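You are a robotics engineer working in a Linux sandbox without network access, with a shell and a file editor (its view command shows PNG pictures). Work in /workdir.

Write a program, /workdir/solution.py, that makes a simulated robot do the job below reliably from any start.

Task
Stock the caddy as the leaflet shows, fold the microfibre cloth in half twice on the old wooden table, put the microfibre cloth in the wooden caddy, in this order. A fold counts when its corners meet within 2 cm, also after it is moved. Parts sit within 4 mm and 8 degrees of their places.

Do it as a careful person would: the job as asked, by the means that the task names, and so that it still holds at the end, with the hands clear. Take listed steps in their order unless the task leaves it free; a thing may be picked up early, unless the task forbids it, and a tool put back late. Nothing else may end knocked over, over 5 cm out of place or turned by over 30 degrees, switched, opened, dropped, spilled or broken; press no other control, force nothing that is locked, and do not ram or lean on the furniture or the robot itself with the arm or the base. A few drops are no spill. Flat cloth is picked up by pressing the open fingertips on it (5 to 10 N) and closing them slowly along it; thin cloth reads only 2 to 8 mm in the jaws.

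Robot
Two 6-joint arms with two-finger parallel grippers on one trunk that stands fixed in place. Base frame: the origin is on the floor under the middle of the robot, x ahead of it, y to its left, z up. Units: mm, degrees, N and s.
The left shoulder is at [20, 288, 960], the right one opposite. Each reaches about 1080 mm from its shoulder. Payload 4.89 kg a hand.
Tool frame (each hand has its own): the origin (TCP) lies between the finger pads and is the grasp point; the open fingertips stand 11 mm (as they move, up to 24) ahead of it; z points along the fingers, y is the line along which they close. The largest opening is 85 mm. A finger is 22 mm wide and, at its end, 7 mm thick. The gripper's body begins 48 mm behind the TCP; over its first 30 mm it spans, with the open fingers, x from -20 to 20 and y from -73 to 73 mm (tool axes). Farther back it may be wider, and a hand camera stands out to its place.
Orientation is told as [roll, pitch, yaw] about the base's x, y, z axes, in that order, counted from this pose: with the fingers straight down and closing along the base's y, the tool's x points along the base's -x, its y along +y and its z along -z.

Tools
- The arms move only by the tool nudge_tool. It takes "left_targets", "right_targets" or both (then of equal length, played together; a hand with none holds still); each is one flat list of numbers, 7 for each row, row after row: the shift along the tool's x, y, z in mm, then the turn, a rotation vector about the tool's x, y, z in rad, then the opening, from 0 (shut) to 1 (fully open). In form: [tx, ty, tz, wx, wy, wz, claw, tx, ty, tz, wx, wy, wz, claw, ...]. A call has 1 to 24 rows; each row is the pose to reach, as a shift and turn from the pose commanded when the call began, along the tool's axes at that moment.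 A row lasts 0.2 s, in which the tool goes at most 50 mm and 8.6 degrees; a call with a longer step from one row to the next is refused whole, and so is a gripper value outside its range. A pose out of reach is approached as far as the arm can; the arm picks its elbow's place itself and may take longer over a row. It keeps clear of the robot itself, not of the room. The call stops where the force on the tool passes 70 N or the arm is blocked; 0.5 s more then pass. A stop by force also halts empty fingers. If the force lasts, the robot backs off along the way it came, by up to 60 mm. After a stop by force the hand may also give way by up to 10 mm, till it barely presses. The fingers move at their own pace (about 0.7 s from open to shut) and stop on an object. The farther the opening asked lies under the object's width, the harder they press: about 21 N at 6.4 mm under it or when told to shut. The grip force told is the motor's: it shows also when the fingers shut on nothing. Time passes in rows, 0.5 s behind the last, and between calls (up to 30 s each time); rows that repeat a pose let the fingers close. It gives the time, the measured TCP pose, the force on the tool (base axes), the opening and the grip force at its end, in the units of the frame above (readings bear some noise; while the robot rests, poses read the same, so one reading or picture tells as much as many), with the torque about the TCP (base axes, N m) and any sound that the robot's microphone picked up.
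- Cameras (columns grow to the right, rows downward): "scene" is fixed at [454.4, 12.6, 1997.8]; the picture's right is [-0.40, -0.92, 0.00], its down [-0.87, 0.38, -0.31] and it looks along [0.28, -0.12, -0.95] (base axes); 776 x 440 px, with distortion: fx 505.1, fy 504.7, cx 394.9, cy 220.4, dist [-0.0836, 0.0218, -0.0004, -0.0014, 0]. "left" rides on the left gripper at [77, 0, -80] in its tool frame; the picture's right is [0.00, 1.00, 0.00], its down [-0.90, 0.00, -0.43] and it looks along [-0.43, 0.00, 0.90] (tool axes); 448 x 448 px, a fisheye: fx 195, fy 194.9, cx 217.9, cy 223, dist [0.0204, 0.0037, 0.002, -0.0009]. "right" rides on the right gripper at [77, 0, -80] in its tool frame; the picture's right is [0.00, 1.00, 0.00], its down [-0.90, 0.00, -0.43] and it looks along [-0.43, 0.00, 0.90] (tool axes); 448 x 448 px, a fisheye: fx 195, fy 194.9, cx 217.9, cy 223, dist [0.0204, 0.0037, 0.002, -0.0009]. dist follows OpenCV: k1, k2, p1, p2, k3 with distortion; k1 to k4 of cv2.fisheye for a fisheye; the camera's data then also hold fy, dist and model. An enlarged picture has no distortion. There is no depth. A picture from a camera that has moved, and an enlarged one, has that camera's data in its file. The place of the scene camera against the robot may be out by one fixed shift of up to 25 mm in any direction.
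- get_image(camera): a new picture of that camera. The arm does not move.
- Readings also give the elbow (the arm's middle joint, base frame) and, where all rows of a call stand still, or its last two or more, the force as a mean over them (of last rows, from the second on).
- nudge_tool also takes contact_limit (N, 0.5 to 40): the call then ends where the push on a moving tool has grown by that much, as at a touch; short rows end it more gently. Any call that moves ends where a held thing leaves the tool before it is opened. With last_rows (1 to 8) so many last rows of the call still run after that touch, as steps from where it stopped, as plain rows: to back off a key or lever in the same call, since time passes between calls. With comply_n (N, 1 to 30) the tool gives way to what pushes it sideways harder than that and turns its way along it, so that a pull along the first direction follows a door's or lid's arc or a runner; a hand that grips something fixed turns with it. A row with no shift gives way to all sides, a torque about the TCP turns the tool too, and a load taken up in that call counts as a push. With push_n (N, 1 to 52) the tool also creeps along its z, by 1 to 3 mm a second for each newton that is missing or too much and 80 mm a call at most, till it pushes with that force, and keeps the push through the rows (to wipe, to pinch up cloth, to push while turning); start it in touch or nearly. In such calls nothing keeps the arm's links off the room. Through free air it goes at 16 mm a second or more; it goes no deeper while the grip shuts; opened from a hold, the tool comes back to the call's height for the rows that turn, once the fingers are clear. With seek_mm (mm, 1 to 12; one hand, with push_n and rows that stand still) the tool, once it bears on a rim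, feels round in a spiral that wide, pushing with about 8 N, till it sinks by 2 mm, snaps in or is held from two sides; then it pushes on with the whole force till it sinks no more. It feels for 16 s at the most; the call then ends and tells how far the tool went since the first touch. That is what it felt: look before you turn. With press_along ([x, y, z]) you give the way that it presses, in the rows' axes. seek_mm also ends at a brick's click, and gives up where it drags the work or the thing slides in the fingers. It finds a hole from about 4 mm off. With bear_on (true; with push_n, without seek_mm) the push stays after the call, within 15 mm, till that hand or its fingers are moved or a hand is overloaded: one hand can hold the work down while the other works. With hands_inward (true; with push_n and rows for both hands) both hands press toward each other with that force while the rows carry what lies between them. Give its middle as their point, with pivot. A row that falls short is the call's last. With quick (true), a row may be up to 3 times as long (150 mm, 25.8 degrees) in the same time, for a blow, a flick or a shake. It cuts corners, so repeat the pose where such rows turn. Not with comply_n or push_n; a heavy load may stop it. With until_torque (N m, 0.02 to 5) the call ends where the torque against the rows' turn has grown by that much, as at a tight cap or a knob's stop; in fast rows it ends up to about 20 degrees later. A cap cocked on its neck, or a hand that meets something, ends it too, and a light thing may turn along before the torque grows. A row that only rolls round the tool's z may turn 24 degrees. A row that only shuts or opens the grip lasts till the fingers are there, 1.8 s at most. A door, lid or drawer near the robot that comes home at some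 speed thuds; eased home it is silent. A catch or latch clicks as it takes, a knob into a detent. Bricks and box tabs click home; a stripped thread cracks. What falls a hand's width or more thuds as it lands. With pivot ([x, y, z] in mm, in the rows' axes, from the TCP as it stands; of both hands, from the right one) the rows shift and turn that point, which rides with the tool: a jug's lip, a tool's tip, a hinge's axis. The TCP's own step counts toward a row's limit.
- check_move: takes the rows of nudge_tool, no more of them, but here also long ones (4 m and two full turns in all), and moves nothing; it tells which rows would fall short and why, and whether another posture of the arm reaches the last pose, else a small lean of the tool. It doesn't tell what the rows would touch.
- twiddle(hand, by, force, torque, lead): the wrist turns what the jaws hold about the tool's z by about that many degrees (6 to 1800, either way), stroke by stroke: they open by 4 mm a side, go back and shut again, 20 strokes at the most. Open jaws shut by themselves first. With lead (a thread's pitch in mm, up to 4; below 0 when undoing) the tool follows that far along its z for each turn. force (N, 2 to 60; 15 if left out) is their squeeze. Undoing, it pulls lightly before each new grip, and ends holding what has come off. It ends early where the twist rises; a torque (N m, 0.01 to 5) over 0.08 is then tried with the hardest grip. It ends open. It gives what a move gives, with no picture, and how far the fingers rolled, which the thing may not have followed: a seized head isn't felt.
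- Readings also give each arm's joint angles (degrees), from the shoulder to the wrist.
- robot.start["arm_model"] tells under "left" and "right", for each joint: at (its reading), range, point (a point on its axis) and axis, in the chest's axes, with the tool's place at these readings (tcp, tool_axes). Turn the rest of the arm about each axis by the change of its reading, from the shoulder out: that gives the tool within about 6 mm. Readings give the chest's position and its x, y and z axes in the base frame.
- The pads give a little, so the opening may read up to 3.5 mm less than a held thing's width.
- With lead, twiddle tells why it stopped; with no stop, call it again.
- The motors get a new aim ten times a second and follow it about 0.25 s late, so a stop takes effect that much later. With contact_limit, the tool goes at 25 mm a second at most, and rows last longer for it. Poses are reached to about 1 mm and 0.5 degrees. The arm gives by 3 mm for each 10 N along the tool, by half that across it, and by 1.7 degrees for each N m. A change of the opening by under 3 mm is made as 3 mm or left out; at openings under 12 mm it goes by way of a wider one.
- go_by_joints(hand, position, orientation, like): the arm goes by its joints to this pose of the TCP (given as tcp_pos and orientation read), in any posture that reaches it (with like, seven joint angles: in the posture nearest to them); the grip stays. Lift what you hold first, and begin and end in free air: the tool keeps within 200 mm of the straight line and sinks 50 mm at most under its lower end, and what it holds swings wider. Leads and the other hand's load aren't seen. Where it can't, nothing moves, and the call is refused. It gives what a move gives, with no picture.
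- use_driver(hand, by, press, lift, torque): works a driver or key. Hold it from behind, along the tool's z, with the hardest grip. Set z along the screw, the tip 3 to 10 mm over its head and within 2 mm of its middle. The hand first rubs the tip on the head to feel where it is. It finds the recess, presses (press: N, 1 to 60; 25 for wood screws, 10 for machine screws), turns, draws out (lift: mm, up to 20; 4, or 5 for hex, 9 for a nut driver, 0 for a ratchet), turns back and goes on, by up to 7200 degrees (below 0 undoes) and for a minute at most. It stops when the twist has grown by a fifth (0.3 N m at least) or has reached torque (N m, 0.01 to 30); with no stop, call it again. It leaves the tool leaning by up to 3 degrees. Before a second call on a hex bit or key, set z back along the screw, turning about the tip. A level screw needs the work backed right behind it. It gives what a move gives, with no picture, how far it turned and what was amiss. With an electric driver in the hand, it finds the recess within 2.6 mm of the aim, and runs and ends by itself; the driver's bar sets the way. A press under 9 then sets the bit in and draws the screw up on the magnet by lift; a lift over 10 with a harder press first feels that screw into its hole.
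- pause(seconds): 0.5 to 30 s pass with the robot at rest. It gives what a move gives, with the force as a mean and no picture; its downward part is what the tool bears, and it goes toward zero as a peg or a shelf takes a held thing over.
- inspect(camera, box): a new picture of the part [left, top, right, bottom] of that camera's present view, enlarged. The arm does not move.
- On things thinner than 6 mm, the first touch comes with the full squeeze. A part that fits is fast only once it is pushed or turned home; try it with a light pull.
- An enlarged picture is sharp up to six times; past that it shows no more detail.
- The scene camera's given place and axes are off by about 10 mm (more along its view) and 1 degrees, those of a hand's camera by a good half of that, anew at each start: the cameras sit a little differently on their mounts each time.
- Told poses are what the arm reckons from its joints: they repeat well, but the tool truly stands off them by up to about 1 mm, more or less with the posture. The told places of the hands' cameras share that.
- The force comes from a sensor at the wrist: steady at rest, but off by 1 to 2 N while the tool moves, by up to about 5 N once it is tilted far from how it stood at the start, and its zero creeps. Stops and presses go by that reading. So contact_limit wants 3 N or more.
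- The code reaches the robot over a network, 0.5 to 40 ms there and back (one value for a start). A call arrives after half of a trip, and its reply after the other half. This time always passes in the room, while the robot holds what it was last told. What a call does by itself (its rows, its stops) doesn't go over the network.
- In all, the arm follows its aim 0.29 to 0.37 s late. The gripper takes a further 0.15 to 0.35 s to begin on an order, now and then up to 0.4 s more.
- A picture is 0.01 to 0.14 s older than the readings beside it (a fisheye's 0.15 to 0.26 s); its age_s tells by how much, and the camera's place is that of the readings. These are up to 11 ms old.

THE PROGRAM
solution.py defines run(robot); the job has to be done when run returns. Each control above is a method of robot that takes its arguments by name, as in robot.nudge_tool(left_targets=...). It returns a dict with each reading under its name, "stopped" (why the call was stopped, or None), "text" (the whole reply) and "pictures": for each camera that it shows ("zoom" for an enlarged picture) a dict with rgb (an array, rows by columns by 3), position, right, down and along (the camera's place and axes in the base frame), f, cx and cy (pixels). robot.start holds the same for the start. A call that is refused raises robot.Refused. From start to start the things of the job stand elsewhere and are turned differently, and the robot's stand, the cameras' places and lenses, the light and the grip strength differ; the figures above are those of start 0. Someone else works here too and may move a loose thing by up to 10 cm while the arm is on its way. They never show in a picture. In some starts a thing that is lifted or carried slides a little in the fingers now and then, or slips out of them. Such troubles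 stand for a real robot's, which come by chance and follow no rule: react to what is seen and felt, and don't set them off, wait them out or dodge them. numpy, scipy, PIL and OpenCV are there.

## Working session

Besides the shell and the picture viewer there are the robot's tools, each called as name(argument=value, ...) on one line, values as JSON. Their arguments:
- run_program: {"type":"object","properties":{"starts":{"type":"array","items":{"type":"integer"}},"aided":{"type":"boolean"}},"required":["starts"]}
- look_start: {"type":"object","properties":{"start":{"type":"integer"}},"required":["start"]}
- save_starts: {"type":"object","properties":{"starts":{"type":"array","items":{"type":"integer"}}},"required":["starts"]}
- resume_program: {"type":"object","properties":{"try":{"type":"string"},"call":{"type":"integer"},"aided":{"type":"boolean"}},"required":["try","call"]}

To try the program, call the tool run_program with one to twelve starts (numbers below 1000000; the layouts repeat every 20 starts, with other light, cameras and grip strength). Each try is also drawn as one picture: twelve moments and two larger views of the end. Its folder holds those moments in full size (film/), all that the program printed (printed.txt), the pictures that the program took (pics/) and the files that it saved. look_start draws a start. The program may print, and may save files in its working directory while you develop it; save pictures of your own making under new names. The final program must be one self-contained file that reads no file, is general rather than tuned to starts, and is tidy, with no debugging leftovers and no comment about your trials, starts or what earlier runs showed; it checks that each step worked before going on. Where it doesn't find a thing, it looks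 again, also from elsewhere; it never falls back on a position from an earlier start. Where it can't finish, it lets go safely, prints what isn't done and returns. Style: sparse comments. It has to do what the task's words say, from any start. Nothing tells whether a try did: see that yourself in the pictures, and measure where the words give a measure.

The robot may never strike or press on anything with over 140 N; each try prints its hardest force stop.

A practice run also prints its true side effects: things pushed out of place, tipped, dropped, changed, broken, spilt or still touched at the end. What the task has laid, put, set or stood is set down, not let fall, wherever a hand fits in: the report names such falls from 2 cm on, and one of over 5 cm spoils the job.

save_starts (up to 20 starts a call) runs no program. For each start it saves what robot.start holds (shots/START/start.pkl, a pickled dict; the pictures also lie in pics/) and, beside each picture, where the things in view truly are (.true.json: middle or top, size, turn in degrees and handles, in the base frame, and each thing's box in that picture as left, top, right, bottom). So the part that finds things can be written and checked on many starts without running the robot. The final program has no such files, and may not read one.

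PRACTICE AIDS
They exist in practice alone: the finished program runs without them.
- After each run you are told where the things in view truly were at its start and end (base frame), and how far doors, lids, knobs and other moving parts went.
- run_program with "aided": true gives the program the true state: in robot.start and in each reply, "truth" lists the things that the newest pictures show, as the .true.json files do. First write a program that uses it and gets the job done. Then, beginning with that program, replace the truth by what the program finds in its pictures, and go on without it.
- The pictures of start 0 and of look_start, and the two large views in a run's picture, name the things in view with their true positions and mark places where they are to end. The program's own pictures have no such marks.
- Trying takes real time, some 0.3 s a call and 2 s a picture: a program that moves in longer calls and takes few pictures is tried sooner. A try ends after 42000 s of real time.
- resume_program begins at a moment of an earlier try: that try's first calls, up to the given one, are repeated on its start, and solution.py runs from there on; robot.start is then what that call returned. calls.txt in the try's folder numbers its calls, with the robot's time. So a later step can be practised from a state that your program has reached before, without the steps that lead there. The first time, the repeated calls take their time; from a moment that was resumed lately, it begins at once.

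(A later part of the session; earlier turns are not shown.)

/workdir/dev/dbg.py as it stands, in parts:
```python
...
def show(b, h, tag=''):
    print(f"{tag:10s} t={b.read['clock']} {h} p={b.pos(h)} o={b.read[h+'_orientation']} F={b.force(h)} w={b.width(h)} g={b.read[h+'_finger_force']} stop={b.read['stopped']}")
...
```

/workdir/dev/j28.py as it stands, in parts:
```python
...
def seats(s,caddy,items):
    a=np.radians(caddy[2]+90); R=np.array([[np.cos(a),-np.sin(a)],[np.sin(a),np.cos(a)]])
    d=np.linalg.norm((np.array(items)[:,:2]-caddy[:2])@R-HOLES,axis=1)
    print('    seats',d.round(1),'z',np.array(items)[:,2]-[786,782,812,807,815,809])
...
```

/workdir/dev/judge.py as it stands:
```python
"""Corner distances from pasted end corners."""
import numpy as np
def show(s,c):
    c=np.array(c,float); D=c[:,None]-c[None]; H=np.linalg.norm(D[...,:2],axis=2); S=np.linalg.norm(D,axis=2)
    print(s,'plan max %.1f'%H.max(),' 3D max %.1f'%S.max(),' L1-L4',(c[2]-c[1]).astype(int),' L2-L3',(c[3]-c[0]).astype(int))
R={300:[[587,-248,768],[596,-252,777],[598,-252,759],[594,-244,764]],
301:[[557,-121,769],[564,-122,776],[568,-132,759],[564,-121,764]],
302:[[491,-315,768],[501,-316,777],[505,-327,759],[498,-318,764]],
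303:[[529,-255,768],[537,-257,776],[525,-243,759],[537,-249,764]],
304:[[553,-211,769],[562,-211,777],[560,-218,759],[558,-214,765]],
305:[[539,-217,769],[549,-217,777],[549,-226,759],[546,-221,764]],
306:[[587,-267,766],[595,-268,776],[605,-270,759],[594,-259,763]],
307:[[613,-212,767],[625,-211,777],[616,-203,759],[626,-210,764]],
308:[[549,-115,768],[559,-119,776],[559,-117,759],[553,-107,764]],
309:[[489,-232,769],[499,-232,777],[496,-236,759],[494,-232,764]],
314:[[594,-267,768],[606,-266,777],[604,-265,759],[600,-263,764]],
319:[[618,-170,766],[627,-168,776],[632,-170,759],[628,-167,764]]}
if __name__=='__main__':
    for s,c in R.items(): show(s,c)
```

run_program(starts=[684,685,686,687,688,689,690,691,692,693,694,695])

```text
start 684: the program ran to its end; ended at 447 s after 213 calls; force stops 0; side effects: none; picture: runs/076_start684/film.png
truly, at the start (base frame, mm): wooden caddy middle [690.0, -135.0, 765.0], turned -87.0 degrees; orange screw jar middle [495.0, -327.0, 780.0], turned 145.0 degrees; green grease tub middle [587.0, -296.0, 776.0], turned -70.0 degrees; blue cleaner can middle [974.0, -211.0, 806.0], turned -67.0 degrees; yellow oil bottle middle [783.0, -374.0, 801.0], turned -39.0 degrees; small black torch middle [867.0, -293.0, 809.0], turned 1.0 degrees; red round brush middle [705.0, -288.0, 803.0], turned -92.0 degrees; microfibre cloth middle [668.0, 205.0, 753.0], its own corners [[465.0, 327.0, 754.0], [546.0, 14.0, 753.0], [860.0, 87.0, 754.0], [779.0, 401.0, 753.0]], 100% lying open; old wooden table top [840.0, 200.0, 750.0], turned -90.0 degrees; wooden caddy top [636.0, -138.0, 756.0], turned -87.0 degrees; leaflet middle [1027.0, 82.0, 883.0], turned -96.0 degrees
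truly, at the end (base frame, mm): wooden caddy middle [690.0, -134.0, 765.0], turned -87.0 degrees; orange screw jar middle [813.0, -185.0, 786.0], turned 145.0 degrees; green grease tub middle [808.0, -69.0, 782.0], turned -71.0 degrees; blue cleaner can middle [766.0, -130.0, 812.0], turned -59.0 degrees; yellow oil bottle middle [762.0, -207.0, 807.0], turned -77.0 degrees; small black torch middle [827.0, -126.0, 815.0], turned 1.0 degrees; red round brush middle [754.0, -54.0, 809.0], turned -166.0 degrees; microfibre cloth middle [637.0, -125.0, 768.0], its own corners [[557.0, -208.0, 769.0], [569.0, -213.0, 777.0], [567.0, -212.0, 759.0], [562.0, -203.0, 764.0]], 27% lying open; old wooden table top [840.0, 200.0, 750.0], turned -90.0 degrees; wooden caddy top [636.0, -137.0, 756.0], turned -87.0 degrees; vice jaw middle [440.0, 680.0, 820.0], slid to 0.0 (shut 0.0, open 80.0); vice screw bar middle [365.0, 680.0, 796.0], turned to 0.0 degrees (shut 0.0, open 200.0); tumbler middle [750.0, 550.0, 796.0], turned -90.0 degrees
truly, parts that move: vice jaw slides from 0 (shut) to 80 (open) mm: 0 at the start, 0 to 0 on the way, 0 at the end; vice screw bar turns from 0 (shut) to 200 (open) degrees: 0 at the start, 0 to 0 on the way, 0 at the end
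Done: the caddy is stocked, and the cloth lies in it, folded twice.

start 685: the program ran to its end; ended at 426 s after 206 calls; force stops 0; side effects: none; picture: runs/076_start685/film.png
truly, at the start (base frame, mm): wooden caddy middle [678.0, -143.0, 765.0], turned -90.0 degrees; orange screw jar middle [522.0, -328.0, 780.0], turned 2.0 degrees; green grease tub middle [644.0, -310.0, 776.0], turned -93.0 degrees; blue cleaner can middle [912.0, -333.0, 806.0], turned 153.0 degrees; yellow oil bottle middle [834.0, -379.0, 801.0], turned -28.0 degrees; small black torch middle [756.0, -325.0, 809.0], turned -168.0 degrees; red round brush middle [729.0, -375.0, 803.0], turned -81.0 degrees; microfibre cloth middle [680.0, 223.0, 753.0], its own corners [[509.0, 386.0, 754.0], [518.0, 63.0, 753.0], [841.0, 66.0, 754.0], [832.0, 389.0, 753.0]], 100% lying open; old wooden table top [840.0, 200.0, 750.0], turned -90.0 degrees; wooden caddy top [624.0, -143.0, 756.0], turned -90.0 degrees
truly, at the end (base frame, mm): wooden caddy middle [678.0, -143.0, 765.0], turned -90.0 degrees; orange screw jar middle [799.0, -199.0, 786.0], turned 2.0 degrees; green grease tub middle [800.0, -84.0, 782.0], turned -93.0 degrees; blue cleaner can middle [754.0, -142.0, 812.0], turned 146.0 degrees; yellow oil bottle middle [747.0, -219.0, 807.0], turned 3.0 degrees; small black torch middle [816.0, -142.0, 815.0], turned -168.0 degrees; red round brush middle [748.0, -66.0, 809.0], turned -156.0 degrees; microfibre cloth middle [629.0, -134.0, 768.0], its own corners [[538.0, -208.0, 767.0], [549.0, -213.0, 777.0], [555.0, -212.0, 759.0], [546.0, -202.0, 763.0]], 27% lying open; old wooden table top [840.0, 200.0, 750.0], turned -90.0 degrees; wooden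 caddy top [624.0, -143.0, 756.0], turned -90.0 degrees; vice jaw middle [440.0, 680.0, 820.0], slid to 0.0 (shut 0.0, open 80.0); vice screw bar middle [365.0, 680.0, 796.0], turned to 0.0 degrees (shut 0.0, open 200.0); tumbler middle [750.0, 550.0, 796.0], turned -90.0 degrees
truly, parts that move: vice jaw slides from 0 (shut) to 80 (open) mm: 0 at the start, 0 to 0 on the way, 0 at the end; vice screw bar turns from 0 (shut) to 200 (open) degrees: 0 at the start, 0 to 0 on the way, 0 at the end
Done: the caddy is stocked, and the cloth lies in it, folded twice.

start 686: the program ran to its end; ended at 430 s after 214 calls; force stops 0; side effects: none; picture: runs/076_start686/film.png
truly, at the start (base frame, mm): wooden caddy middle [722.0, -184.0, 765.0], turned -87.0 degrees; orange screw jar middle [534.0, -348.0, 780.0], turned 60.0 degrees; green grease tub middle [743.0, -342.0, 776.0], turned -72.0 degrees; blue cleaner can middle [561.0, -428.0, 806.0], turned -101.0 degrees; yellow oil bottle middle [938.0, -328.0, 801.0], turned 58.0 degrees; small black torch middle [796.0, -416.0, 809.0], turned -5.0 degrees; red round brush middle [677.0, -394.0, 803.0], turned -95.0 degrees; microfibre cloth middle [721.0, 116.0, 753.0], its own corners [[570.0, 298.0, 754.0], [543.0, -24.0, 753.0], [863.0, -59.0, 754.0], [892.0, 263.0, 753.0]], 100% lying open; old wooden table top [890.0, 150.0, 750.0], turned -90.0 degrees; wooden caddy top [668.0, -186.0, 756.0], turned -87.0 degrees
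truly, at the end (base frame, mm): wooden caddy middle [722.0, -184.0, 765.0], turned -87.0 degrees; orange screw jar middle [844.0, -236.0, 786.0], turned 60.0 degrees; green grease tub middle [841.0, -121.0, 782.0], turned -73.0 degrees; blue cleaner can middle [797.0, -181.0, 812.0], turned -100.0 degrees; yellow oil bottle middle [795.0, -258.0, 807.0], turned 97.0 degrees; small black torch middle [859.0, -177.0, 815.0], turned -5.0 degrees; red round brush middle [787.0, -105.0, 809.0], turned -162.0 degrees; microfibre cloth middle [668.0, -183.0, 768.0], its own corners [[585.0, -267.0, 766.0], [597.0, -264.0, 776.0], [601.0, -263.0, 759.0], [594.0, -268.0, 763.0]], 26% lying open; old wooden table top [890.0, 150.0, 750.0], turned -90.0 degrees; wooden caddy top [668.0, -187.0, 756.0], turned -87.0 degrees; vice jaw middle [490.0, 630.0, 820.0], slid to 0.0 (shut 0.0, open 80.0); vice screw bar middle [415.0, 630.0, 796.0], turned to 0.0 degrees (shut 0.0, open 200.0); leaflet middle [1054.0, -38.0, 883.0], turned -92.0 degrees
truly, parts that move: vice jaw slides from 0 (shut) to 80 (open) mm: 0 at the start, 0 to 0 on the way, 0 at the end; vice screw bar turns from 0 (shut) to 200 (open) degrees: 0 at the start, 0 to 0 on the way, 0 at the end
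Done: the caddy is stocked, and the cloth lies in it, folded twice.

start 687: the program ran to its end; ended at 450 s after 214 calls; force stops 0; side effects: none; picture: runs/076_start687/film.png
truly, at the start (base frame, mm): wooden caddy middle [748.0, -131.0, 765.0], turned -89.0 degrees; orange screw jar middle [688.0, -296.0, 780.0], turned 10.0 degrees; green grease tub middle [828.0, -351.0, 776.0], turned 2.0 degrees; blue cleaner can middle [762.0, -304.0, 806.0], turned -98.0 degrees; yellow oil bottle middle [910.0, -367.0, 801.0], turned -10.0 degrees; small black torch middle [855.0, -276.0, 809.0], turned -133.0 degrees; red round brush middle [769.0, -367.0, 803.0], turned -93.0 degrees; microfibre cloth middle [753.0, 187.0, 753.0], its own corners [[569.0, 336.0, 754.0], [604.0, 15.0, 753.0], [926.0, 43.0, 754.0], [891.0, 365.0, 753.0]], 100% lying open; old wooden table top [940.0, 200.0, 750.0], turned -90.0 degrees; wooden caddy top [694.0, -132.0, 756.0], turned -89.0 degrees
truly, at the end (base frame, mm): wooden caddy middle [748.0, -131.0, 765.0], turned -89.0 degrees; orange screw jar middle [869.0, -185.0, 786.0], turned 25.0 degrees; green grease tub middle [869.0, -70.0, 782.0], turned 24.0 degrees; blue cleaner can middle [823.0, -129.0, 812.0], turned -76.0 degrees; yellow oil bottle middle [818.0, -205.0, 807.0], turned -18.0 degrees; small black torch middle [885.0, -127.0, 815.0], turned -117.0 degrees; red round brush middle [815.0, -54.0, 809.0], turned -161.0 degrees; microfibre cloth middle [693.0, -129.0, 768.0], its own corners [[606.0, -208.0, 768.0], [621.0, -206.0, 777.0], [615.0, -204.0, 759.0], [613.0, -209.0, 764.0]], 26% lying open; old wooden table top [940.0, 200.0, 750.0], turned -90.0 degrees; wooden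 caddy top [694.0, -132.0, 756.0], turned -89.0 degrees; vice jaw middle [540.0, 680.0, 820.0], slid to 0.0 (shut 0.0, open 80.0); vice screw bar middle [465.0, 680.0, 796.0], turned to 0.0 degrees (shut 0.0, open 200.0); leaflet middle [1087.0, -85.0, 883.0], turned -97.0 degrees
truly, parts that move: vice jaw slides from 0 (shut) to 80 (open) mm: 0 at the start, 0 to 0 on the way, 0 at the end; vice screw bar turns from 0 (shut) to 200 (open) degrees: 0 at the start, 0 to 0 on the way, 0 at the end
Done: the caddy is stocked, and the cloth lies in it, folded twice.

start 688: the program ran to its end; ended at 428 s after 203 calls; force stops 0; side effects: none; picture: runs/076_start688/film.png
truly, at the start (base frame, mm): wooden caddy middle [687.0, -43.0, 765.0], turned -90.0 degrees; orange screw jar middle [584.0, -208.0, 780.0], turned 5.0 degrees; green grease tub middle [775.0, -261.0, 776.0], turned -66.0 degrees; blue cleaner can middle [899.0, -132.0, 806.0], turned -12.0 degrees; yellow oil bottle middle [995.0, -226.0, 801.0], turned -85.0 degrees; small black torch middle [900.0, -206.0, 809.0], turned -12.0 degrees; red round brush middle [700.0, -234.0, 803.0], turned -113.0 degrees; microfibre cloth middle [721.0, 296.0, 753.0], its own corners [[572.0, 480.0, 754.0], [540.0, 158.0, 753.0], [860.0, 119.0, 754.0], [893.0, 441.0, 753.0]], 100% lying open; old wooden table top [890.0, 300.0, 750.0], turned -90.0 degrees; wooden caddy top [633.0, -42.0, 756.0], turned -90.0 degrees
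truly, at the end (base frame, mm): wooden caddy middle [687.0, -43.0, 765.0], turned -90.0 degrees; orange screw jar middle [807.0, -101.0, 786.0], turned 5.0 degrees; green grease tub middle [810.0, 14.0, 782.0], turned -66.0 degrees; blue cleaner can middle [763.0, -43.0, 812.0], turned -13.0 degrees; yellow oil bottle middle [756.0, -120.0, 807.0], turned -123.0 degrees; small black torch middle [824.0, -43.0, 815.0], turned -12.0 degrees; red round brush middle [756.0, 32.0, 809.0], turned -173.0 degrees; microfibre cloth middle [632.0, -36.0, 768.0], its own corners [[545.0, -114.0, 767.0], [556.0, -115.0, 777.0], [559.0, -115.0, 759.0], [550.0, -108.0, 763.0]], 27% lying open; old wooden table top [890.0, 300.0, 750.0], turned -90.0 degrees; wooden caddy top [633.0, -42.0, 756.0], turned -90.0 degrees; vice jaw middle [490.0, 780.0, 820.0], slid to 0.0 (shut 0.0, open 80.0); vice screw bar middle [415.0, 780.0, 796.0], turned to 0.0 degrees (shut 0.0, open 200.0)
truly, parts that move: vice jaw slides from 0 (shut) to 80 (open) mm: 0 at the start, 0 to 0 on the way, 0 at the end; vice screw bar turns from 0 (shut) to 200 (open) degrees: 0 at the start, 0 to 0 on the way, 0 at the end
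Done: the caddy is stocked, and the cloth lies in it, folded twice.

start 689: the program ran to its end; ended at 455 s after 219 calls; force stops 0; side effects: none; picture: runs/076_start689/film.png
truly, at the start (base frame, mm): wooden caddy middle [632.0, -158.0, 765.0], turned -90.0 degrees; orange screw jar middle [568.0, -312.0, 780.0], turned -98.0 degrees; green grease tub middle [712.0, -386.0, 776.0], turned 70.0 degrees; blue cleaner can middle [868.0, -179.0, 806.0], turned 130.0 degrees; yellow oil bottle middle [847.0, -265.0, 801.0], turned -93.0 degrees; small black torch middle [488.0, -312.0, 809.0], turned 94.0 degrees; red round brush middle [657.0, -316.0, 803.0], turned -118.0 degrees; microfibre cloth middle [659.0, 183.0, 753.0], its own corners [[518.0, 373.0, 754.0], [473.0, 52.0, 753.0], [792.0, 1.0, 754.0], [837.0, 321.0, 753.0]], 100% lying open; old wooden table top [840.0, 200.0, 750.0], turned -90.0 degrees; wooden caddy top [578.0, -157.0, 756.0], turned -90.0 degrees; tumbler middle [750.0, 550.0, 796.0], turned -90.0 degrees
truly, at the end (base frame, mm): wooden caddy middle [632.0, -158.0, 765.0], turned -90.0 degrees; orange screw jar middle [752.0, -217.0, 786.0], turned -99.0 degrees; green grease tub middle [755.0, -101.0, 782.0], turned 65.0 degrees; blue cleaner can middle [709.0, -159.0, 812.0], turned 145.0 degrees; yellow oil bottle middle [702.0, -234.0, 807.0], turned -131.0 degrees; small black torch middle [770.0, -158.0, 815.0], turned 94.0 degrees; red round brush middle [701.0, -82.0, 809.0], turned 167.0 degrees; microfibre cloth middle [589.0, -150.0, 768.0], its own corners [[500.0, -232.0, 767.0], [511.0, -229.0, 776.0], [514.0, -222.0, 759.0], [508.0, -226.0, 763.0]], 27% lying open; old wooden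 table top [840.0, 200.0, 750.0], turned -90.0 degrees; wooden caddy top [578.0, -157.0, 756.0], turned -90.0 degrees; vice jaw middle [440.0, 680.0, 820.0], slid to 0.0 (shut 0.0, open 80.0); vice screw bar middle [365.0, 680.0, 796.0], turned to 0.0 degrees (shut 0.0, open 200.0); tumbler middle [750.0, 550.0, 796.0], turned -90.0 degrees
truly, parts that move: vice jaw slides from 0 (shut) to 80 (open) mm: 0 at the start, 0 to 0 on the way, 0 at the end; vice screw bar turns from 0 (shut) to 200 (open) degrees: 0 at the start, 0 to 0 on the way, 0 at the end
Done: the caddy is stocked, and the cloth lies in it, folded twice.

start 690: the program ran to its end; ended at 438 s after 210 calls; force stops 0; side effects: none; picture: runs/076_start690/film.png
truly, at the start (base frame, mm): wooden caddy middle [647.0, -142.0, 765.0], turned -94.0 degrees; orange screw jar middle [500.0, -357.0, 780.0], turned 4.0 degrees; green grease tub middle [593.0, -309.0, 776.0], turned -87.0 degrees; blue cleaner can middle [942.0, -284.0, 806.0], turned -117.0 degrees; yellow oil bottle middle [750.0, -327.0, 801.0], turned -107.0 degrees; small black torch middle [821.0, -343.0, 809.0], turned 50.0 degrees; red round brush middle [695.0, -335.0, 803.0], turned -109.0 degrees; microfibre cloth middle [701.0, 159.0, 753.0], its own corners [[510.0, 299.0, 754.0], [561.0, -20.0, 753.0], [880.0, 24.0, 754.0], [831.0, 343.0, 753.0]], 100% lying open; old wooden table top [840.0, 200.0, 750.0], turned -90.0 degrees; wooden caddy top [593.0, -138.0, 756.0], turned -94.0 degrees
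truly, at the end (base frame, mm): wooden caddy middle [647.0, -142.0, 765.0], turned -94.0 degrees; orange screw jar middle [764.0, -208.0, 786.0], turned 4.0 degrees; green grease tub middle [773.0, -92.0, 782.0], turned -87.0 degrees; blue cleaner can middle [722.0, -147.0, 812.0], turned -117.0 degrees; yellow oil bottle middle [711.0, -223.0, 807.0], turned -73.0 degrees; small black torch middle [784.0, -150.0, 815.0], turned 51.0 degrees; red round brush middle [721.0, -70.0, 809.0], turned 175.0 degrees; microfibre cloth middle [701.0, 159.0, 753.0], its own corners [[510.0, 299.0, 754.0], [561.0, -20.0, 753.0], [880.0, 24.0, 754.0], [831.0, 343.0, 753.0]], 100% lying open; old wooden table top [840.0, 200.0, 750.0], turned -90.0 degrees; wooden caddy top [593.0, -138.0, 756.0], turned -94.0 degrees; vice jaw middle [440.0, 680.0, 820.0], slid to 0.0 (shut 0.0, open 80.0); vice screw bar middle [365.0, 680.0, 796.0], turned to 0.0 degrees (shut 0.0, open 200.0); tumbler middle [750.0, 550.0, 796.0], turned -90.0 degrees
truly, parts that move: vice jaw slides from 0 (shut) to 80 (open) mm: 0 at the start, 0 to 0 on the way, 0 at the end; vice screw bar turns from 0 (shut) to 200 (open) degrees: 0 at the start, 0 to 0 on the way, 0 at the end
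Stopped at checking the stocked caddy: there is no room for the fingers. Not done: checking the stocked caddy, the first fold, the second fold, putting the cloth in the caddy

start 691: the program ran to its end; ended at 441 s after 212 calls; force stops 0; side effects: none; picture: runs/076_start691/film.png
truly, at the start (base frame, mm): wooden caddy middle [634.0, -137.0, 765.0], turned -91.0 degrees; orange screw jar middle [497.0, -357.0, 780.0], turned -84.0 degrees; green grease tub middle [939.0, -339.0, 776.0], turned 121.0 degrees; blue cleaner can middle [583.0, -302.0, 806.0], turned 85.0 degrees; yellow oil bottle middle [909.0, -257.0, 801.0], turned 168.0 degrees; small black torch middle [702.0, -299.0, 809.0], turned 6.0 degrees; red round brush middle [758.0, -348.0, 803.0], turned -66.0 degrees; microfibre cloth middle [666.0, 176.0, 753.0], its own corners [[497.0, 341.0, 754.0], [502.0, 18.0, 753.0], [825.0, 17.0, 754.0], [820.0, 340.0, 753.0]], 100% lying open; old wooden table top [840.0, 200.0, 750.0], turned -90.0 degrees; wooden caddy top [580.0, -136.0, 756.0], turned -91.0 degrees
truly, at the end (base frame, mm): wooden caddy middle [634.0, -137.0, 765.0], turned -91.0 degrees; orange screw jar middle [753.0, -198.0, 786.0], turned -84.0 degrees; green grease tub middle [758.0, -81.0, 782.0], turned 121.0 degrees; blue cleaner can middle [710.0, -139.0, 812.0], turned 85.0 degrees; yellow oil bottle middle [700.0, -215.0, 807.0], turned -139.0 degrees; small black torch middle [772.0, -140.0, 815.0], turned 6.0 degrees; red round brush middle [705.0, -62.0, 809.0], turned -148.0 degrees; microfibre cloth middle [585.0, -123.0, 768.0], its own corners [[496.0, -199.0, 767.0], [507.0, -206.0, 777.0], [510.0, -203.0, 759.0], [506.0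, -195.0, 764.0]], 28% lying open; old wooden table top [840.0, 200.0, 750.0], turned -90.0 degrees; wooden caddy top [580.0, -136.0, 756.0], turned -91.0 degrees; vice jaw middle [440.0, 680.0, 820.0], slid to 0.0 (shut 0.0, open 80.0); vice screw bar middle [365.0, 680.0, 796.0], turned to 0.0 degrees (shut 0.0, open 200.0); tumbler middle [750.0, 550.0, 796.0], turned -90.0 degrees
truly, parts that move: vice jaw slides from 0 (shut) to 80 (open) mm: 0 at the start, 0 to 0 on the way, 0 at the end; vice screw bar turns from 0 (shut) to 200 (open) degrees: 0 at the start, 0 to 0 on the way, 0 at the end
Done: the caddy is stocked, and the cloth lies in it, folded twice.

start 692: the program ran to its end; ended at 506 s after 226 calls; force stops 0; side effects: none; picture: runs/076_start692/film.png
truly, at the start (base frame, mm): wooden caddy middle [648.0, -145.0, 765.0], turned -90.0 degrees; orange screw jar middle [537.0, -318.0, 780.0], turned -95.0 degrees; green grease tub middle [591.0, -390.0, 776.0], turned 84.0 degrees; blue cleaner can middle [769.0, -321.0, 806.0], turned -95.0 degrees; yellow oil bottle middle [852.0, -385.0, 801.0], turned 54.0 degrees; small black torch middle [915.0, -261.0, 809.0], turned 33.0 degrees; red round brush middle [648.0, -358.0, 803.0], turned -96.0 degrees; microfibre cloth middle [662.0, 219.0, 753.0], its own corners [[458.0, 340.0, 754.0], [541.0, 27.0, 753.0], [854.0, 102.0, 754.0], [772.0, 415.0, 753.0]], 100% lying open; old wooden table top [840.0, 200.0, 750.0], turned -90.0 degrees; wooden caddy top [593.0, -145.0, 756.0], turned -90.0 degrees
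truly, at the end (base frame, mm): wooden caddy middle [648.0, -145.0, 765.0], turned -90.0 degrees; orange screw jar middle [769.0, -202.0, 786.0], turned -95.0 degrees; green grease tub middle [770.0, -86.0, 782.0], turned 84.0 degrees; blue cleaner can middle [724.0, -145.0, 812.0], turned -102.0 degrees; yellow oil bottle middle [717.0, -220.0, 807.0], turned 93.0 degrees; small black torch middle [786.0, -144.0, 815.0], turned -63.0 degrees; red round brush middle [716.0, -68.0, 809.0], turned 99.0 degrees; microfibre cloth middle [592.0, -137.0, 768.0], its own corners [[508.0, -214.0, 769.0], [519.0, -218.0, 777.0], [515.0, -218.0, 759.0], [513.0, -213.0, 764.0]], 27% lying open; old wooden table top [840.0, 200.0, 750.0], turned -90.0 degrees; wooden caddy top [594.0, -145.0, 756.0], turned -90.0 degrees; vice jaw middle [440.0, 680.0, 820.0], slid to 0.0 (shut 0.0, open 80.0); vice screw bar middle [365.0, 680.0, 796.0], turned to 0.0 degrees (shut 0.0, open 200.0); leaflet middle [995.0, 37.0, 883.0], turned -85.0 degrees; tumbler middle [750.0, 550.0, 796.0], turned -90.0 degrees
truly, parts that move: vice jaw slides from 0 (shut) to 80 (open) mm: 0 at the start, 0 to 0 on the way, 0 at the end; vice screw bar turns from 0 (shut) to 200 (open) degrees: 0 at the start, 0 to 0 on the way, 0 at the end
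Done: the caddy is stocked, and the cloth lies in it, folded twice.

start 693: the program ran to its end; ended at 438 s after 207 calls; force stops 0; side effects: none; picture: runs/076_start693/film.png
truly, at the start (base frame, mm): wooden caddy middle [654.0, -130.0, 765.0], turned -90.0 degrees; orange screw jar middle [509.0, -343.0, 780.0], turned 2.0 degrees; green grease tub middle [760.0, -347.0, 776.0], turned 58.0 degrees; blue cleaner can middle [664.0, -295.0, 806.0], turned 161.0 degrees; yellow oil bottle middle [577.0, -340.0, 801.0], turned -41.0 degrees; small black torch middle [907.0, -299.0, 809.0], turned -162.0 degrees; red round brush middle [679.0, -384.0, 803.0], turned -102.0 degrees; microfibre cloth middle [670.0, 184.0, 753.0], its own corners [[496.0, 345.0, 754.0], [510.0, 22.0, 753.0], [833.0, 29.0, 754.0], [820.0, 352.0, 753.0]], 100% lying open; old wooden table top [840.0, 200.0, 750.0], turned -90.0 degrees; wooden caddy top [600.0, -130.0, 756.0], turned -90.0 degrees
truly, at the end (base frame, mm): wooden caddy middle [654.0, -130.0, 765.0], turned -90.0 degrees; orange screw jar middle [774.0, -188.0, 786.0], turned 1.0 degrees; green grease tub middle [775.0, -72.0, 782.0], turned 58.0 degrees; blue cleaner can middle [730.0, -130.0, 812.0], turned 176.0 degrees; yellow oil bottle middle [723.0, -206.0, 807.0], turned -78.0 degrees; small black torch middle [791.0, -128.0, 815.0], turned -162.0 degrees; red round brush middle [722.0, -54.0, 809.0], turned -177.0 degrees; microfibre cloth middle [601.0, -127.0, 768.0], its own corners [[519.0, -212.0, 767.0], [529.0, -212.0, 776.0], [532.0, -209.0, 759.0], [524.0, -205.0, 763.0]], 27% lying open; old wooden table top [840.0, 200.0, 750.0], turned -90.0 degrees; wooden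 caddy top [600.0, -130.0, 756.0], turned -90.0 degrees; vice jaw middle [440.0, 680.0, 820.0], slid to 0.0 (shut 0.0, open 80.0); vice screw bar middle [365.0, 680.0, 796.0], turned to 0.0 degrees (shut 0.0, open 200.0); tumbler middle [750.0, 550.0, 796.0], turned -90.0 degrees
truly, parts that move: vice jaw slides from 0 (shut) to 80 (open) mm: 0 at the start, 0 to 0 on the way, 0 at the end; vice screw bar turns from 0 (shut) to 200 (open) degrees: 0 at the start, 0 to 0 on the way, 0 at the end
Done: the caddy is stocked, and the cloth lies in it, folded twice.

start 694: the program ran to its end; ended at 437 s after 205 calls; force stops 0; side effects: none; picture: runs/076_start694/film.png
truly, at the start (base frame, mm): wooden caddy middle [731.0, -183.0, 765.0], turned -88.0 degrees; orange screw jar middle [677.0, -357.0, 780.0], turned 96.0 degrees; green grease tub middle [588.0, -339.0, 776.0], turned -100.0 degrees; blue cleaner can middle [584.0, -440.0, 806.0], turned -61.0 degrees; yellow oil bottle middle [835.0, -401.0, 801.0], turned -178.0 degrees; small black torch middle [1026.0, -310.0, 809.0], turned 103.0 degrees; red round brush middle [744.0, -370.0, 803.0], turned -79.0 degrees; microfibre cloth middle [796.0, 116.0, 753.0], its own corners [[600.0, 249.0, 754.0], [663.0, -68.0, 753.0], [981.0, -12.0, 754.0], [918.0, 305.0, 753.0]], 100% lying open; old wooden table top [940.0, 150.0, 750.0], turned -90.0 degrees; wooden caddy top [677.0, -185.0, 756.0], turned -88.0 degrees
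truly, at the end (base frame, mm): wooden caddy middle [731.0, -183.0, 765.0], turned -88.0 degrees; orange screw jar middle [854.0, -236.0, 786.0], turned 96.0 degrees; green grease tub middle [851.0, -120.0, 782.0], turned -99.0 degrees; blue cleaner can middle [807.0, -180.0, 812.0], turned -68.0 degrees; yellow oil bottle middle [802.0, -256.0, 807.0], turned -176.0 degrees; small black torch middle [868.0, -176.0, 815.0], turned 104.0 degrees; red round brush middle [796.0, -103.0, 809.0], turned -141.0 degrees; microfibre cloth middle [681.0, -176.0, 768.0], its own corners [[596.0, -254.0, 767.0], [607.0, -261.0, 777.0], [610.0, -260.0, 759.0], [604.0, -252.0, 764.0]], 28% lying open; old wooden table top [940.0, 150.0, 750.0], turned -90.0 degrees; wooden caddy top [677.0, -185.0, 756.0], turned -88.0 degrees; vice jaw middle [540.0, 630.0, 820.0], slid to 0.0 (shut 0.0, open 80.0); vice screw bar middle [465.0, 630.0, 796.0], turned to 0.0 degrees (shut 0.0, open 200.0)
truly, parts that move: vice jaw slides from 0 (shut) to 80 (open) mm: 0 at the start, 0 to 0 on the way, 0 at the end; vice screw bar turns from 0 (shut) to 200 (open) degrees: 0 at the start, 0 to 0 on the way, 0 at the end
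Done: the caddy is stocked, and the cloth lies in it, folded twice.

start 695: the program ran to its end; ended at 406 s after 202 calls; force stops 0; side effects: none; picture: runs/076_start695/film.png
truly, at the start (base frame, mm): wooden caddy middle [641.0, -94.0, 765.0], turned -90.0 degrees; orange screw jar middle [717.0, -315.0, 780.0], turned -166.0 degrees; green grease tub middle [551.0, -256.0, 776.0], turned -145.0 degrees; blue cleaner can middle [724.0, -241.0, 806.0], turned -87.0 degrees; yellow oil bottle middle [836.0, -147.0, 801.0], turned -111.0 degrees; small black torch middle [908.0, -272.0, 809.0], turned 143.0 degrees; red round brush middle [641.0, -284.0, 803.0], turned -82.0 degrees; microfibre cloth middle [658.0, 258.0, 753.0], its own corners [[447.0, 364.0, 754.0], [550.0, 58.0, 753.0], [858.0, 155.0, 754.0], [755.0, 462.0, 753.0]], 100% lying open; old wooden table top [840.0, 250.0, 750.0], turned -90.0 degrees; wooden caddy top [587.0, -94.0, 756.0], turned -90.0 degrees
truly, at the end (base frame, mm): wooden caddy middle [641.0, -94.0, 765.0], turned -90.0 degrees; orange screw jar middle [762.0, -151.0, 786.0], turned -149.0 degrees; green grease tub middle [763.0, -35.0, 782.0], turned -145.0 degrees; blue cleaner can middle [717.0, -94.0, 812.0], turned -87.0 degrees; yellow oil bottle middle [710.0, -169.0, 807.0], turned 138.0 degrees; small black torch middle [778.0, -92.0, 815.0], turned 143.0 degrees; red round brush middle [709.0, -16.0, 809.0], turned -158.0 degrees; microfibre cloth middle [595.0, -84.0, 768.0], its own corners [[510.0, -163.0, 769.0], [522.0, -169.0, 777.0], [523.0, -167.0, 759.0], [517.0, -157.0, 764.0]], 27% lying open; old wooden table top [840.0, 250.0, 750.0], turned -90.0 degrees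; wooden caddy top [587.0, -94.0, 756.0], turned -90.0 degrees; vice jaw middle [440.0, 730.0, 820.0], slid to 0.0 (shut 0.0, open 80.0); vice screw bar middle [365.0, 730.0, 796.0], turned to 0.0 degrees (shut 0.0, open 200.0)
truly, parts that move: vice jaw slides from 0 (shut) to 80 (open) mm: 0 at the start, 0 to 0 on the way, 0 at the end; vice screw bar turns from 0 (shut) to 200 (open) degrees: 0 at the start, 0 to 0 on the way, 0 at the end
Done: the caddy is stocked, and the cloth lies in it, folded twice.
```

```bash
cd /workdir
cat > dev/j76.py <<'E'
import numpy as np
exec(open('/workdir/dev/j28.py').read().split("\nR={")[0])
R={684:([690,-134,-87],[[813,-185,786],[808,-69,782],[766,-130,812],[762,-207,807],[827,-126,815],[754,-54,809]],[[557,-208,769],[569,-213,777],[567,-212,759],[562,-203,764]]),
685:([678,-143,-90],[[799,-199,786],[800,-84,782],[754,-142,812],[747,-219,807],[816,-142,815],[748,-66,809]],[[538,-208,767],[549,-213,777],[555,-212,759],[546,-202,763]]),
686:([722,-184,-87],[[844,-236,786],[841,-121,782],[797,-181,812],[795,-258,807],[859,-177,815],[787,-105,809]],[[585,-267,766],[597,-264,776],[601,-263,759],[594,-268,763]]),
687:([748,-131,-89],[[869,-185,786],[869,-70,782],[823,-129,812],[818,-205,807],[885,-127,815],[815,-54,809]],[[606,-208,768],[621,-206,777],[615,-204,759],[613,-209,764]]),
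688:([687,-43,-90],[[807,-101,786],[810,14,782],[763,-43,812],[756,-120,807],[824,-43,815],[756,32,809]],[[545,-114,767],[556,-115,777],[559,-115,759],[550,-108,763]]),
689:([632,-158,-90],[[752,-217,786],[755,-101,782],[709,-159,812],[702,-234,807],[770,-158,815],[701,-82,809]],[[500,-232,767],[511,-229,776],[514,-222,759],[508,-226,763]]),
691:([634,-137,-91],[[753,-198,786],[758,-81,782],[710,-139,812],[700,-215,807],[772,-140,815],[705,-62,809]],[[496,-199,767],[507,-206,777],[510,-203,759],[506,-195,764]]),
692:([648,-145,-90],[[769,-202,786],[770,-86,782],[724,-145,812],[717,-220,807],[786,-144,815],[716,-68,809]],[[508,-214,769],[519,-218,777],[515,-218,759],[513,-213,764]]),
693:([654,-130,-90],[[774,-188,786],[775,-72,782],[730,-130,812],[723,-206,807],[791,-128,815],[722,-54,809]],[[519,-212,767],[529,-212,776],[532,-209,759],[524,-205,763]]),
694:([731,-183,-88],[[854,-236,786],[851,-120,782],[807,-180,812],[802,-256,807],[868,-176,815],[796,-103,809]],[[596,-254,767],[607,-261,777],[610,-260,759],[604,-252,764]]),
695:([641,-94,-90],[[762,-151,786],[763,-35,782],[717,-94,812],[710,-169,807],[778,-92,815],[709,-16,809]],[[510,-163,769],[522,-169,777],[523,-167,759],[517,-157,764]])}
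for s,(c,i,k) in R.items(): show(s,k); seats(s,np.array(c,float),i)
E
python dev/j76.py; ls runs/076_start690 runs/076_start690/pics | head -150 | tr '\n' ' '; cut -c1-150 runs/076_start690/calls.txt | tail -100
```

```text
684 plan max 13.0  3D max 18.1  L1-L4 [ -2   1 -18]  L2-L3 [ 5  5 -5]
    seats [0.7 1.1 0.1 1.1 0.8 1.1] z [0 0 0 0 0 0]
685 plan max 17.5  3D max 19.2  L1-L4 [  6   1 -18]  L2-L3 [ 8  6 -4]
    seats [2.2 1.  1.  0.  0.  1.4] z [0 0 0 0 0 0]
686 plan max 16.5  3D max 17.9  L1-L4 [  4   1 -17]  L2-L3 [ 9 -1 -3]
    seats [0.9 1.3 1.3 1.7 1.4 0.5] z [0 0 0 0 0 0]
687 plan max 15.1  3D max 19.1  L1-L4 [ -6   2 -18]  L2-L3 [ 7 -1 -4]
    seats [1.9 0.9 1.2 0.8 1.1 0.7] z [0 0 0 0 0 0]
688 plan max 14.0  3D max 18.2  L1-L4 [  3   0 -18]  L2-L3 [ 5  6 -4]
    seats [0.  1.4 0.  1.  1.4 1. ] z [0 0 0 0 0 0]
689 plan max 17.2  3D max 19.0  L1-L4 [  3   7 -17]  L2-L3 [ 8  6 -4]
    seats [1.  1.4 1.4 1.  1.  0. ] z [0 0 0 0 0 0]
691 plan max 14.6  3D max 18.5  L1-L4 [  3   3 -18]  L2-L3 [10  4 -3]
    seats [0.9 1.  0.7 1.8 1.6 0.7] z [0 0 0 0 0 0]
692 plan max 11.7  3D max 18.4  L1-L4 [ -4   0 -18]  L2-L3 [ 5  1 -5]
    seats [1.4 1.  0.  1.  0.  1.4] z [0 0 0 0 0 0]
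693 plan max 13.3  3D max 17.5  L1-L4 [  3   3 -17]  L2-L3 [ 5  7 -4]
    seats [0.  1.  0.  0.  1.4 1. ] z [0 0 0 0 0 0]
694 plan max 15.2  3D max 18.3  L1-L4 [  3   1 -18]  L2-L3 [ 8  2 -3]
    seats [1.3 0.8 0.4 0.8 1.5 2.1] z [0 0 0 0 0 0]
695 plan max 13.6  3D max 18.4  L1-L4 [  1   2 -18]  L2-L3 [ 7  6 -5]
    seats [1.4 1.  0.  1.  1.4 2.2] z [0 0 0 0 0 0]
runs/076_start690: calls.txt film film.png pics printed.txt solution.py  runs/076_start690/pics: 000_left.json 000_left.png 000_right.json 000_right.png 000_scene.json 000_scene.png 003_right.json 003_right.png 006_right.json 006_right.png 008_right.json 008_right.png 011_right.json 011_right.png 015_right.json 015_right.png 018_right.json 018_right.png 022_right.json 022_right.png 024_right.json 024_right.png 029_zoom.json 029_zoom.png 032_right.json 032_right.png 033_zoom.json 033_zoom.png 036_right.json 036_right.png 037_zoom.json 037_zoom.png 040_right.json 040_right.png 041_zoom.json 041_zoom.png 049_right.json 049_right.png 051_right.json 051_right.png 056_zoom.json 056_zoom.png 059_right.json 059_right.png 060_zoom.json 060_zoom.png 064_right.json 064_right.png 065_zoom.json 065_zoom.png 072_right.json 072_right.png 075_right.json 075_right.png 079_zoom.json 079_zoom.png 082_right.json 082_right.png 083_zoom.json 083_zoom.png 085_right.json 085_right.png 086_zoom.json 086_zoom.png 094_right.json 094_right.png 096_right.json 096_right.png 100_zoom.json 100_zoom.png 103_right.json 103_right.png 104_zoom.json 104_zoom.png 106_right.json 106_right.png 107_zoom.json 107_zoom.png 114_right.json 114_right.png 116_right.json 116_right.png 121_zoom.json 121_zoom.png 123_right.json 123_right.png 124_zoom.json 124_zoom.png 127_right.json 127_right.png 128_zoom.json 128_zoom.png 134_right.json 134_right.png 137_right.json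 137_right.png 141_zoom.json 141_zoom.png 144_right.json 144_right.png 145_zoom.json 145_zoom.png 148_right.json 148_right.png 149_zoom.json 149_zoom.png 152_right.json 152_right.png 153_zoom.json 153_zoom.png 159_right.json 159_right.png 162_right.json 162_right.png 164_right.json 164_right.png 168_right.json 168_right.png 172_right.json 172_right.png 174_right.json 174_right.png 179_right.json 179_right.png 181_right.json 181_right.png 186_right.json 186_right.png 188_right.json 188_right.png 192_right.json 192_right.png 194_right.json 194_right.png 199_right.json 199_right.png 201_right.json 201_right.png 205_right.json 205_right.png 208_right.json 111 213.9 s get_image
112 216.2 s nudge_tool
113 216.2 s get_image
114 217.4 s nudge_tool
115 220.9 s nudge_tool
116 222.7 s nudge_tool
117 222.7 s inspect
118 230.6 s nudge_tool
119 230.6 s get_image
120 230.6 s inspect
121 239.5 s nudge_tool
122 241.2 s nudge_tool
123 241.2 s get_image
124 241.2 s inspect
125 245.2 s nudge_tool
126 245.2 s get_image
127 245.3 s inspect
128 246.9 s nudge_tool
129 249.6 s nudge_tool
130 251.6 s nudge_tool
131 253.0 s nudge_tool
132 256.2 s nudge_tool
133 256.2 s get_image
134 259.0 s nudge_tool
135 259.0 s get_image
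136 266.7 s nudge_tool
137 266.7 s get_image
138 267.6 s nudge_tool
139 273.6 s nudge_tool
140 273.6 s get_image
141 276.1 s nudge_tool
142 277.0 s nudge_tool
143 279.4 s nudge_tool
144 279.4 s get_image
145 282.2 s nudge_tool
146 282.2 s get_image
147 295.4 s nudge_tool
148 296.2 s nudge_tool
149 299.0 s nudge_tool
150 299.0 s get_image
151 301.8 s nudge_tool
152 301.8 s get_image
153 307.9 s nudge_tool
154 308.7 s nudge_tool
155 311.5 s nudge_tool
156 311.5 s get_image
157 314.3 s nudge_tool
158 314.3 s get_image
159 320.6 s nudge_tool
160 321.4 s nudge_tool
161 324.4 s nudge_tool
162 324.4 s get_image
163 327.4 s nudge_tool
164 327.4 s get_image
165 334.0 s nudge_tool
166 334.8 s nudge_tool
167 337.6 s nudge_tool
168 337.6 s get_image
169 340.6 s nudge_tool
170 340.6 s get_image
171 347.4 s nudge_tool
172 348.2 s nudge_tool
173 351.2 s nudge_tool
174 351.2 s get_image
175 354.0 s nudge_tool
176 354.0 s get_image
177 360.9 s nudge_tool
178 361.7 s nudge_tool
179 364.6 s nudge_tool
180 364.6 s get_image
181 367.4 s nudge_tool
182 367.4 s get_image
183 374.6 s nudge_tool
184 375.4 s nudge_tool
185 378.1 s nudge_tool
186 378.1 s get_image
187 381.0 s nudge_tool
188 381.0 s get_image
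189 388.6 s nudge_tool
190 389.4 s nudge_tool
191 392.4 s nudge_tool
192 392.4 s get_image
193 396.0 s nudge_tool
194 396.0 s get_image
195 404.4 s nudge_tool
196 405.2 s nudge_tool
197 408.1 s nudge_tool
198 408.1 s get_image
199 411.1 s nudge_tool
200 411.1 s get_image
201 419.5 s nudge_tool
202 420.2 s nudge_tool
203 423.0 s nudge_tool
204 423.0 s get_image
205 426.0 s nudge_tool
206 426.0 s get_image
207 434.7 s nudge_tool
208 435.4 s nudge_tool
209 437.0 s nudge_tool
210 437.8 s nudge_tool
```

View /workdir/runs/076_start690/film.png

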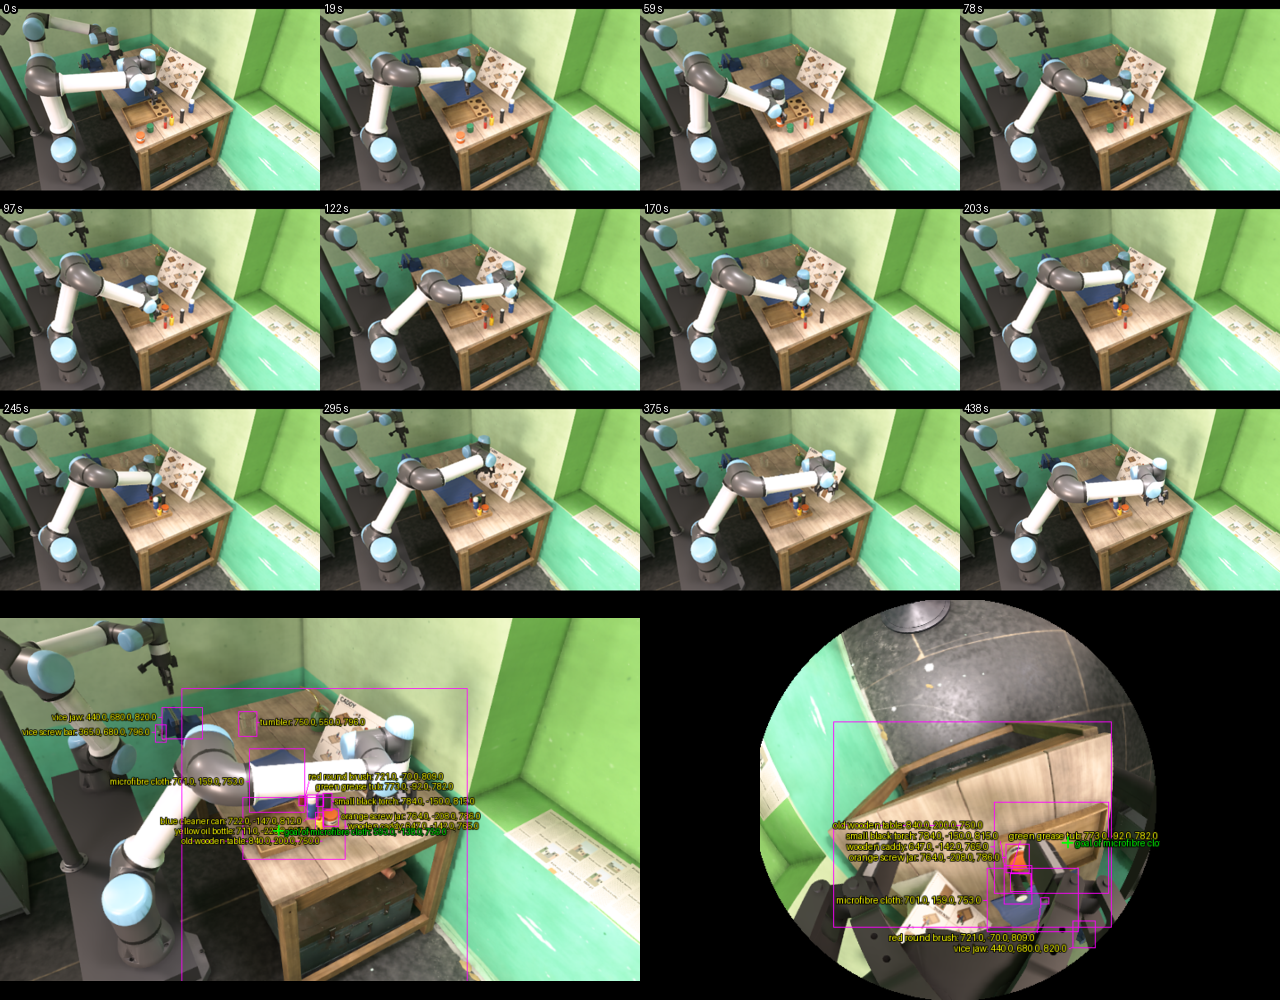

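```bash
cd /workdir && cat dev/replay.py; cat dev/sh.py; ls dev | tr '\n' ' '
```

```text
"""Offline views of an unaided run: Run(name).view(n)"""
import os,glob,json; os.environ['PARTS']='head geo see items scene body bench stock'
exec(open('/workdir/dev/lib.py').read())
class Run:
    def __init__(s,name):
        s.d=f'/workdir/runs/{name}/pics/'; st=pickle.load(open(f"/workdir/shots/{name.split('start')[1]}/start.pkl",'rb'))
        s.body=Body(type('R',(),{'start':st})); s.fix=np.zeros(6)
        s.names=sorted(os.path.basename(f)[:-5] for f in glob.glob(s.d+'*.json') if 'right' in f or 'zoom' in f)
    def view(s,n,w=85):
        f=s.d+[x for x in s.names if int(x[:3])==n][0]; pic=json.load(open(f+'.json')); pic['rgb']=cv2.imread(f+'.png')[...,::-1].copy()
        L=s.body.lens; A=np.array([pic[k] for k in('right','down','along')]).T; B=np.array([L[k] for k in('right','down','along')]).T
        R=Rot.from_matrix(A@B.T).as_matrix(); p=np.array(pic['position'])-R@L['position']
        if 'zoom' not in f: pic=dict(L,**pic)
        return View(pic,s.fix,(p,R,w))
    def calibrate(s):
        views=[s.view(int(x[:3])) for x in s.names[1:7]]
        pose,rating=find_caddy(views[0],(690,-250,1170),300,loose=True)
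        poses=[find_caddy(v,pose,30,height=pose[3],loose=True)[0] for v in views]
        s.fix,s.pose,agree=calibrate(views,poses); print('calib',s.fix,s.pose,agree)
note=lambda *a,**k:None
"""python dev/sh.py RUN cols width n1 n2 ... -> pics/m.png"""
import cv2,numpy as np,glob,sys
run,cols,w=sys.argv[1],int(sys.argv[2]),int(sys.argv[3]); ims=[]
for n in sys.argv[4:]:
    for f in glob.glob(f'/workdir/runs/{run}/pics/{int(n):03d}_*.png')[:1]:
        im=cv2.resize(cv2.imread(f),(w,w),interpolation=cv2.INTER_AREA); cv2.putText(im,f.split('/')[-1][:-4],(4,18),0,.6,(0,255,255),2); ims.append(im)
while len(ims)%cols: ims.append(ims[0]*0)
cv2.imwrite('/workdir/pics/m.png',np.vstack([np.hstack(ims[i:i+cols]) for i in range(0,len(ims),cols)]))
base.py bench.py body.py cam.py cand_0.pkl cand_1.pkl cand_old_0.pkl cand_old_1.pkl cl.py dbg.py e1.py e10.py e11.py e12.py e13.py e14.py e15.py e16.py e17.py e18.py e19.py e2.py e20.py e21.py e22.py e23.py e24.py e25.py e26.py e27.py e28.py e29.py e3.py e4.py e5.py e6.py e7.py e8.py e9.py ed.py final.py fix.pkl fix_lying.py fold.py geo.py grid.py head.py items.py j28.py j29.py j40.py j53.py j60.py j61.py j64.py j65.py j71.py j74.py j76.py judge.py lib.py lint.py logm.py ly.sh main.py mk.sh mk_lying.py mont.py off.py opt.py poses.pkl poses2.pkl rep.py rep2.py replay.py scene.py see.py sh.py spy.py stock.py strips.pkl t_17.py t_403.py t_574.py t_612.py t_612b.py t_642.py t_662.py t_701.py t_711.py t_bias.py t_black.py t_col.py t_det.py t_fold.py t_fold2.py t_hang.py t_hang2.py t_hang3.py t_held.py t_held2.py t_held3.py t_leaf.py t_lie.py t_lie2.py t_low.py t_lying.py t_norm.py t_orig.py t_pack.py t_plan.py t_plan2.py t_pose.py t_pose2.py t_pose3.py t_prof.py t_rate.py t_rate2.py t_rate3.py t_reg.py t_roll.py t_see.py t_side.py t_stage.py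 t_strip.py t_torch.py t_wall.py v.sh v_lying.py var.py var0.py 
```

```bash
cd /workdir && python dev/sh.py 076_start690 3 448 159 162 164 168 172 174 && python - <<'E'
import cv2,numpy as np
ims=[cv2.resize(cv2.imread(f'/workdir/runs/076_start690/pics/{n}_right.png')[90:330,100:340],(720,720),interpolation=cv2.INTER_CUBIC) for n in (159,162)]
cv2.imwrite('/workdir/pics/n.png',np.hstack(ims))
E
```

```text
(no output)
```

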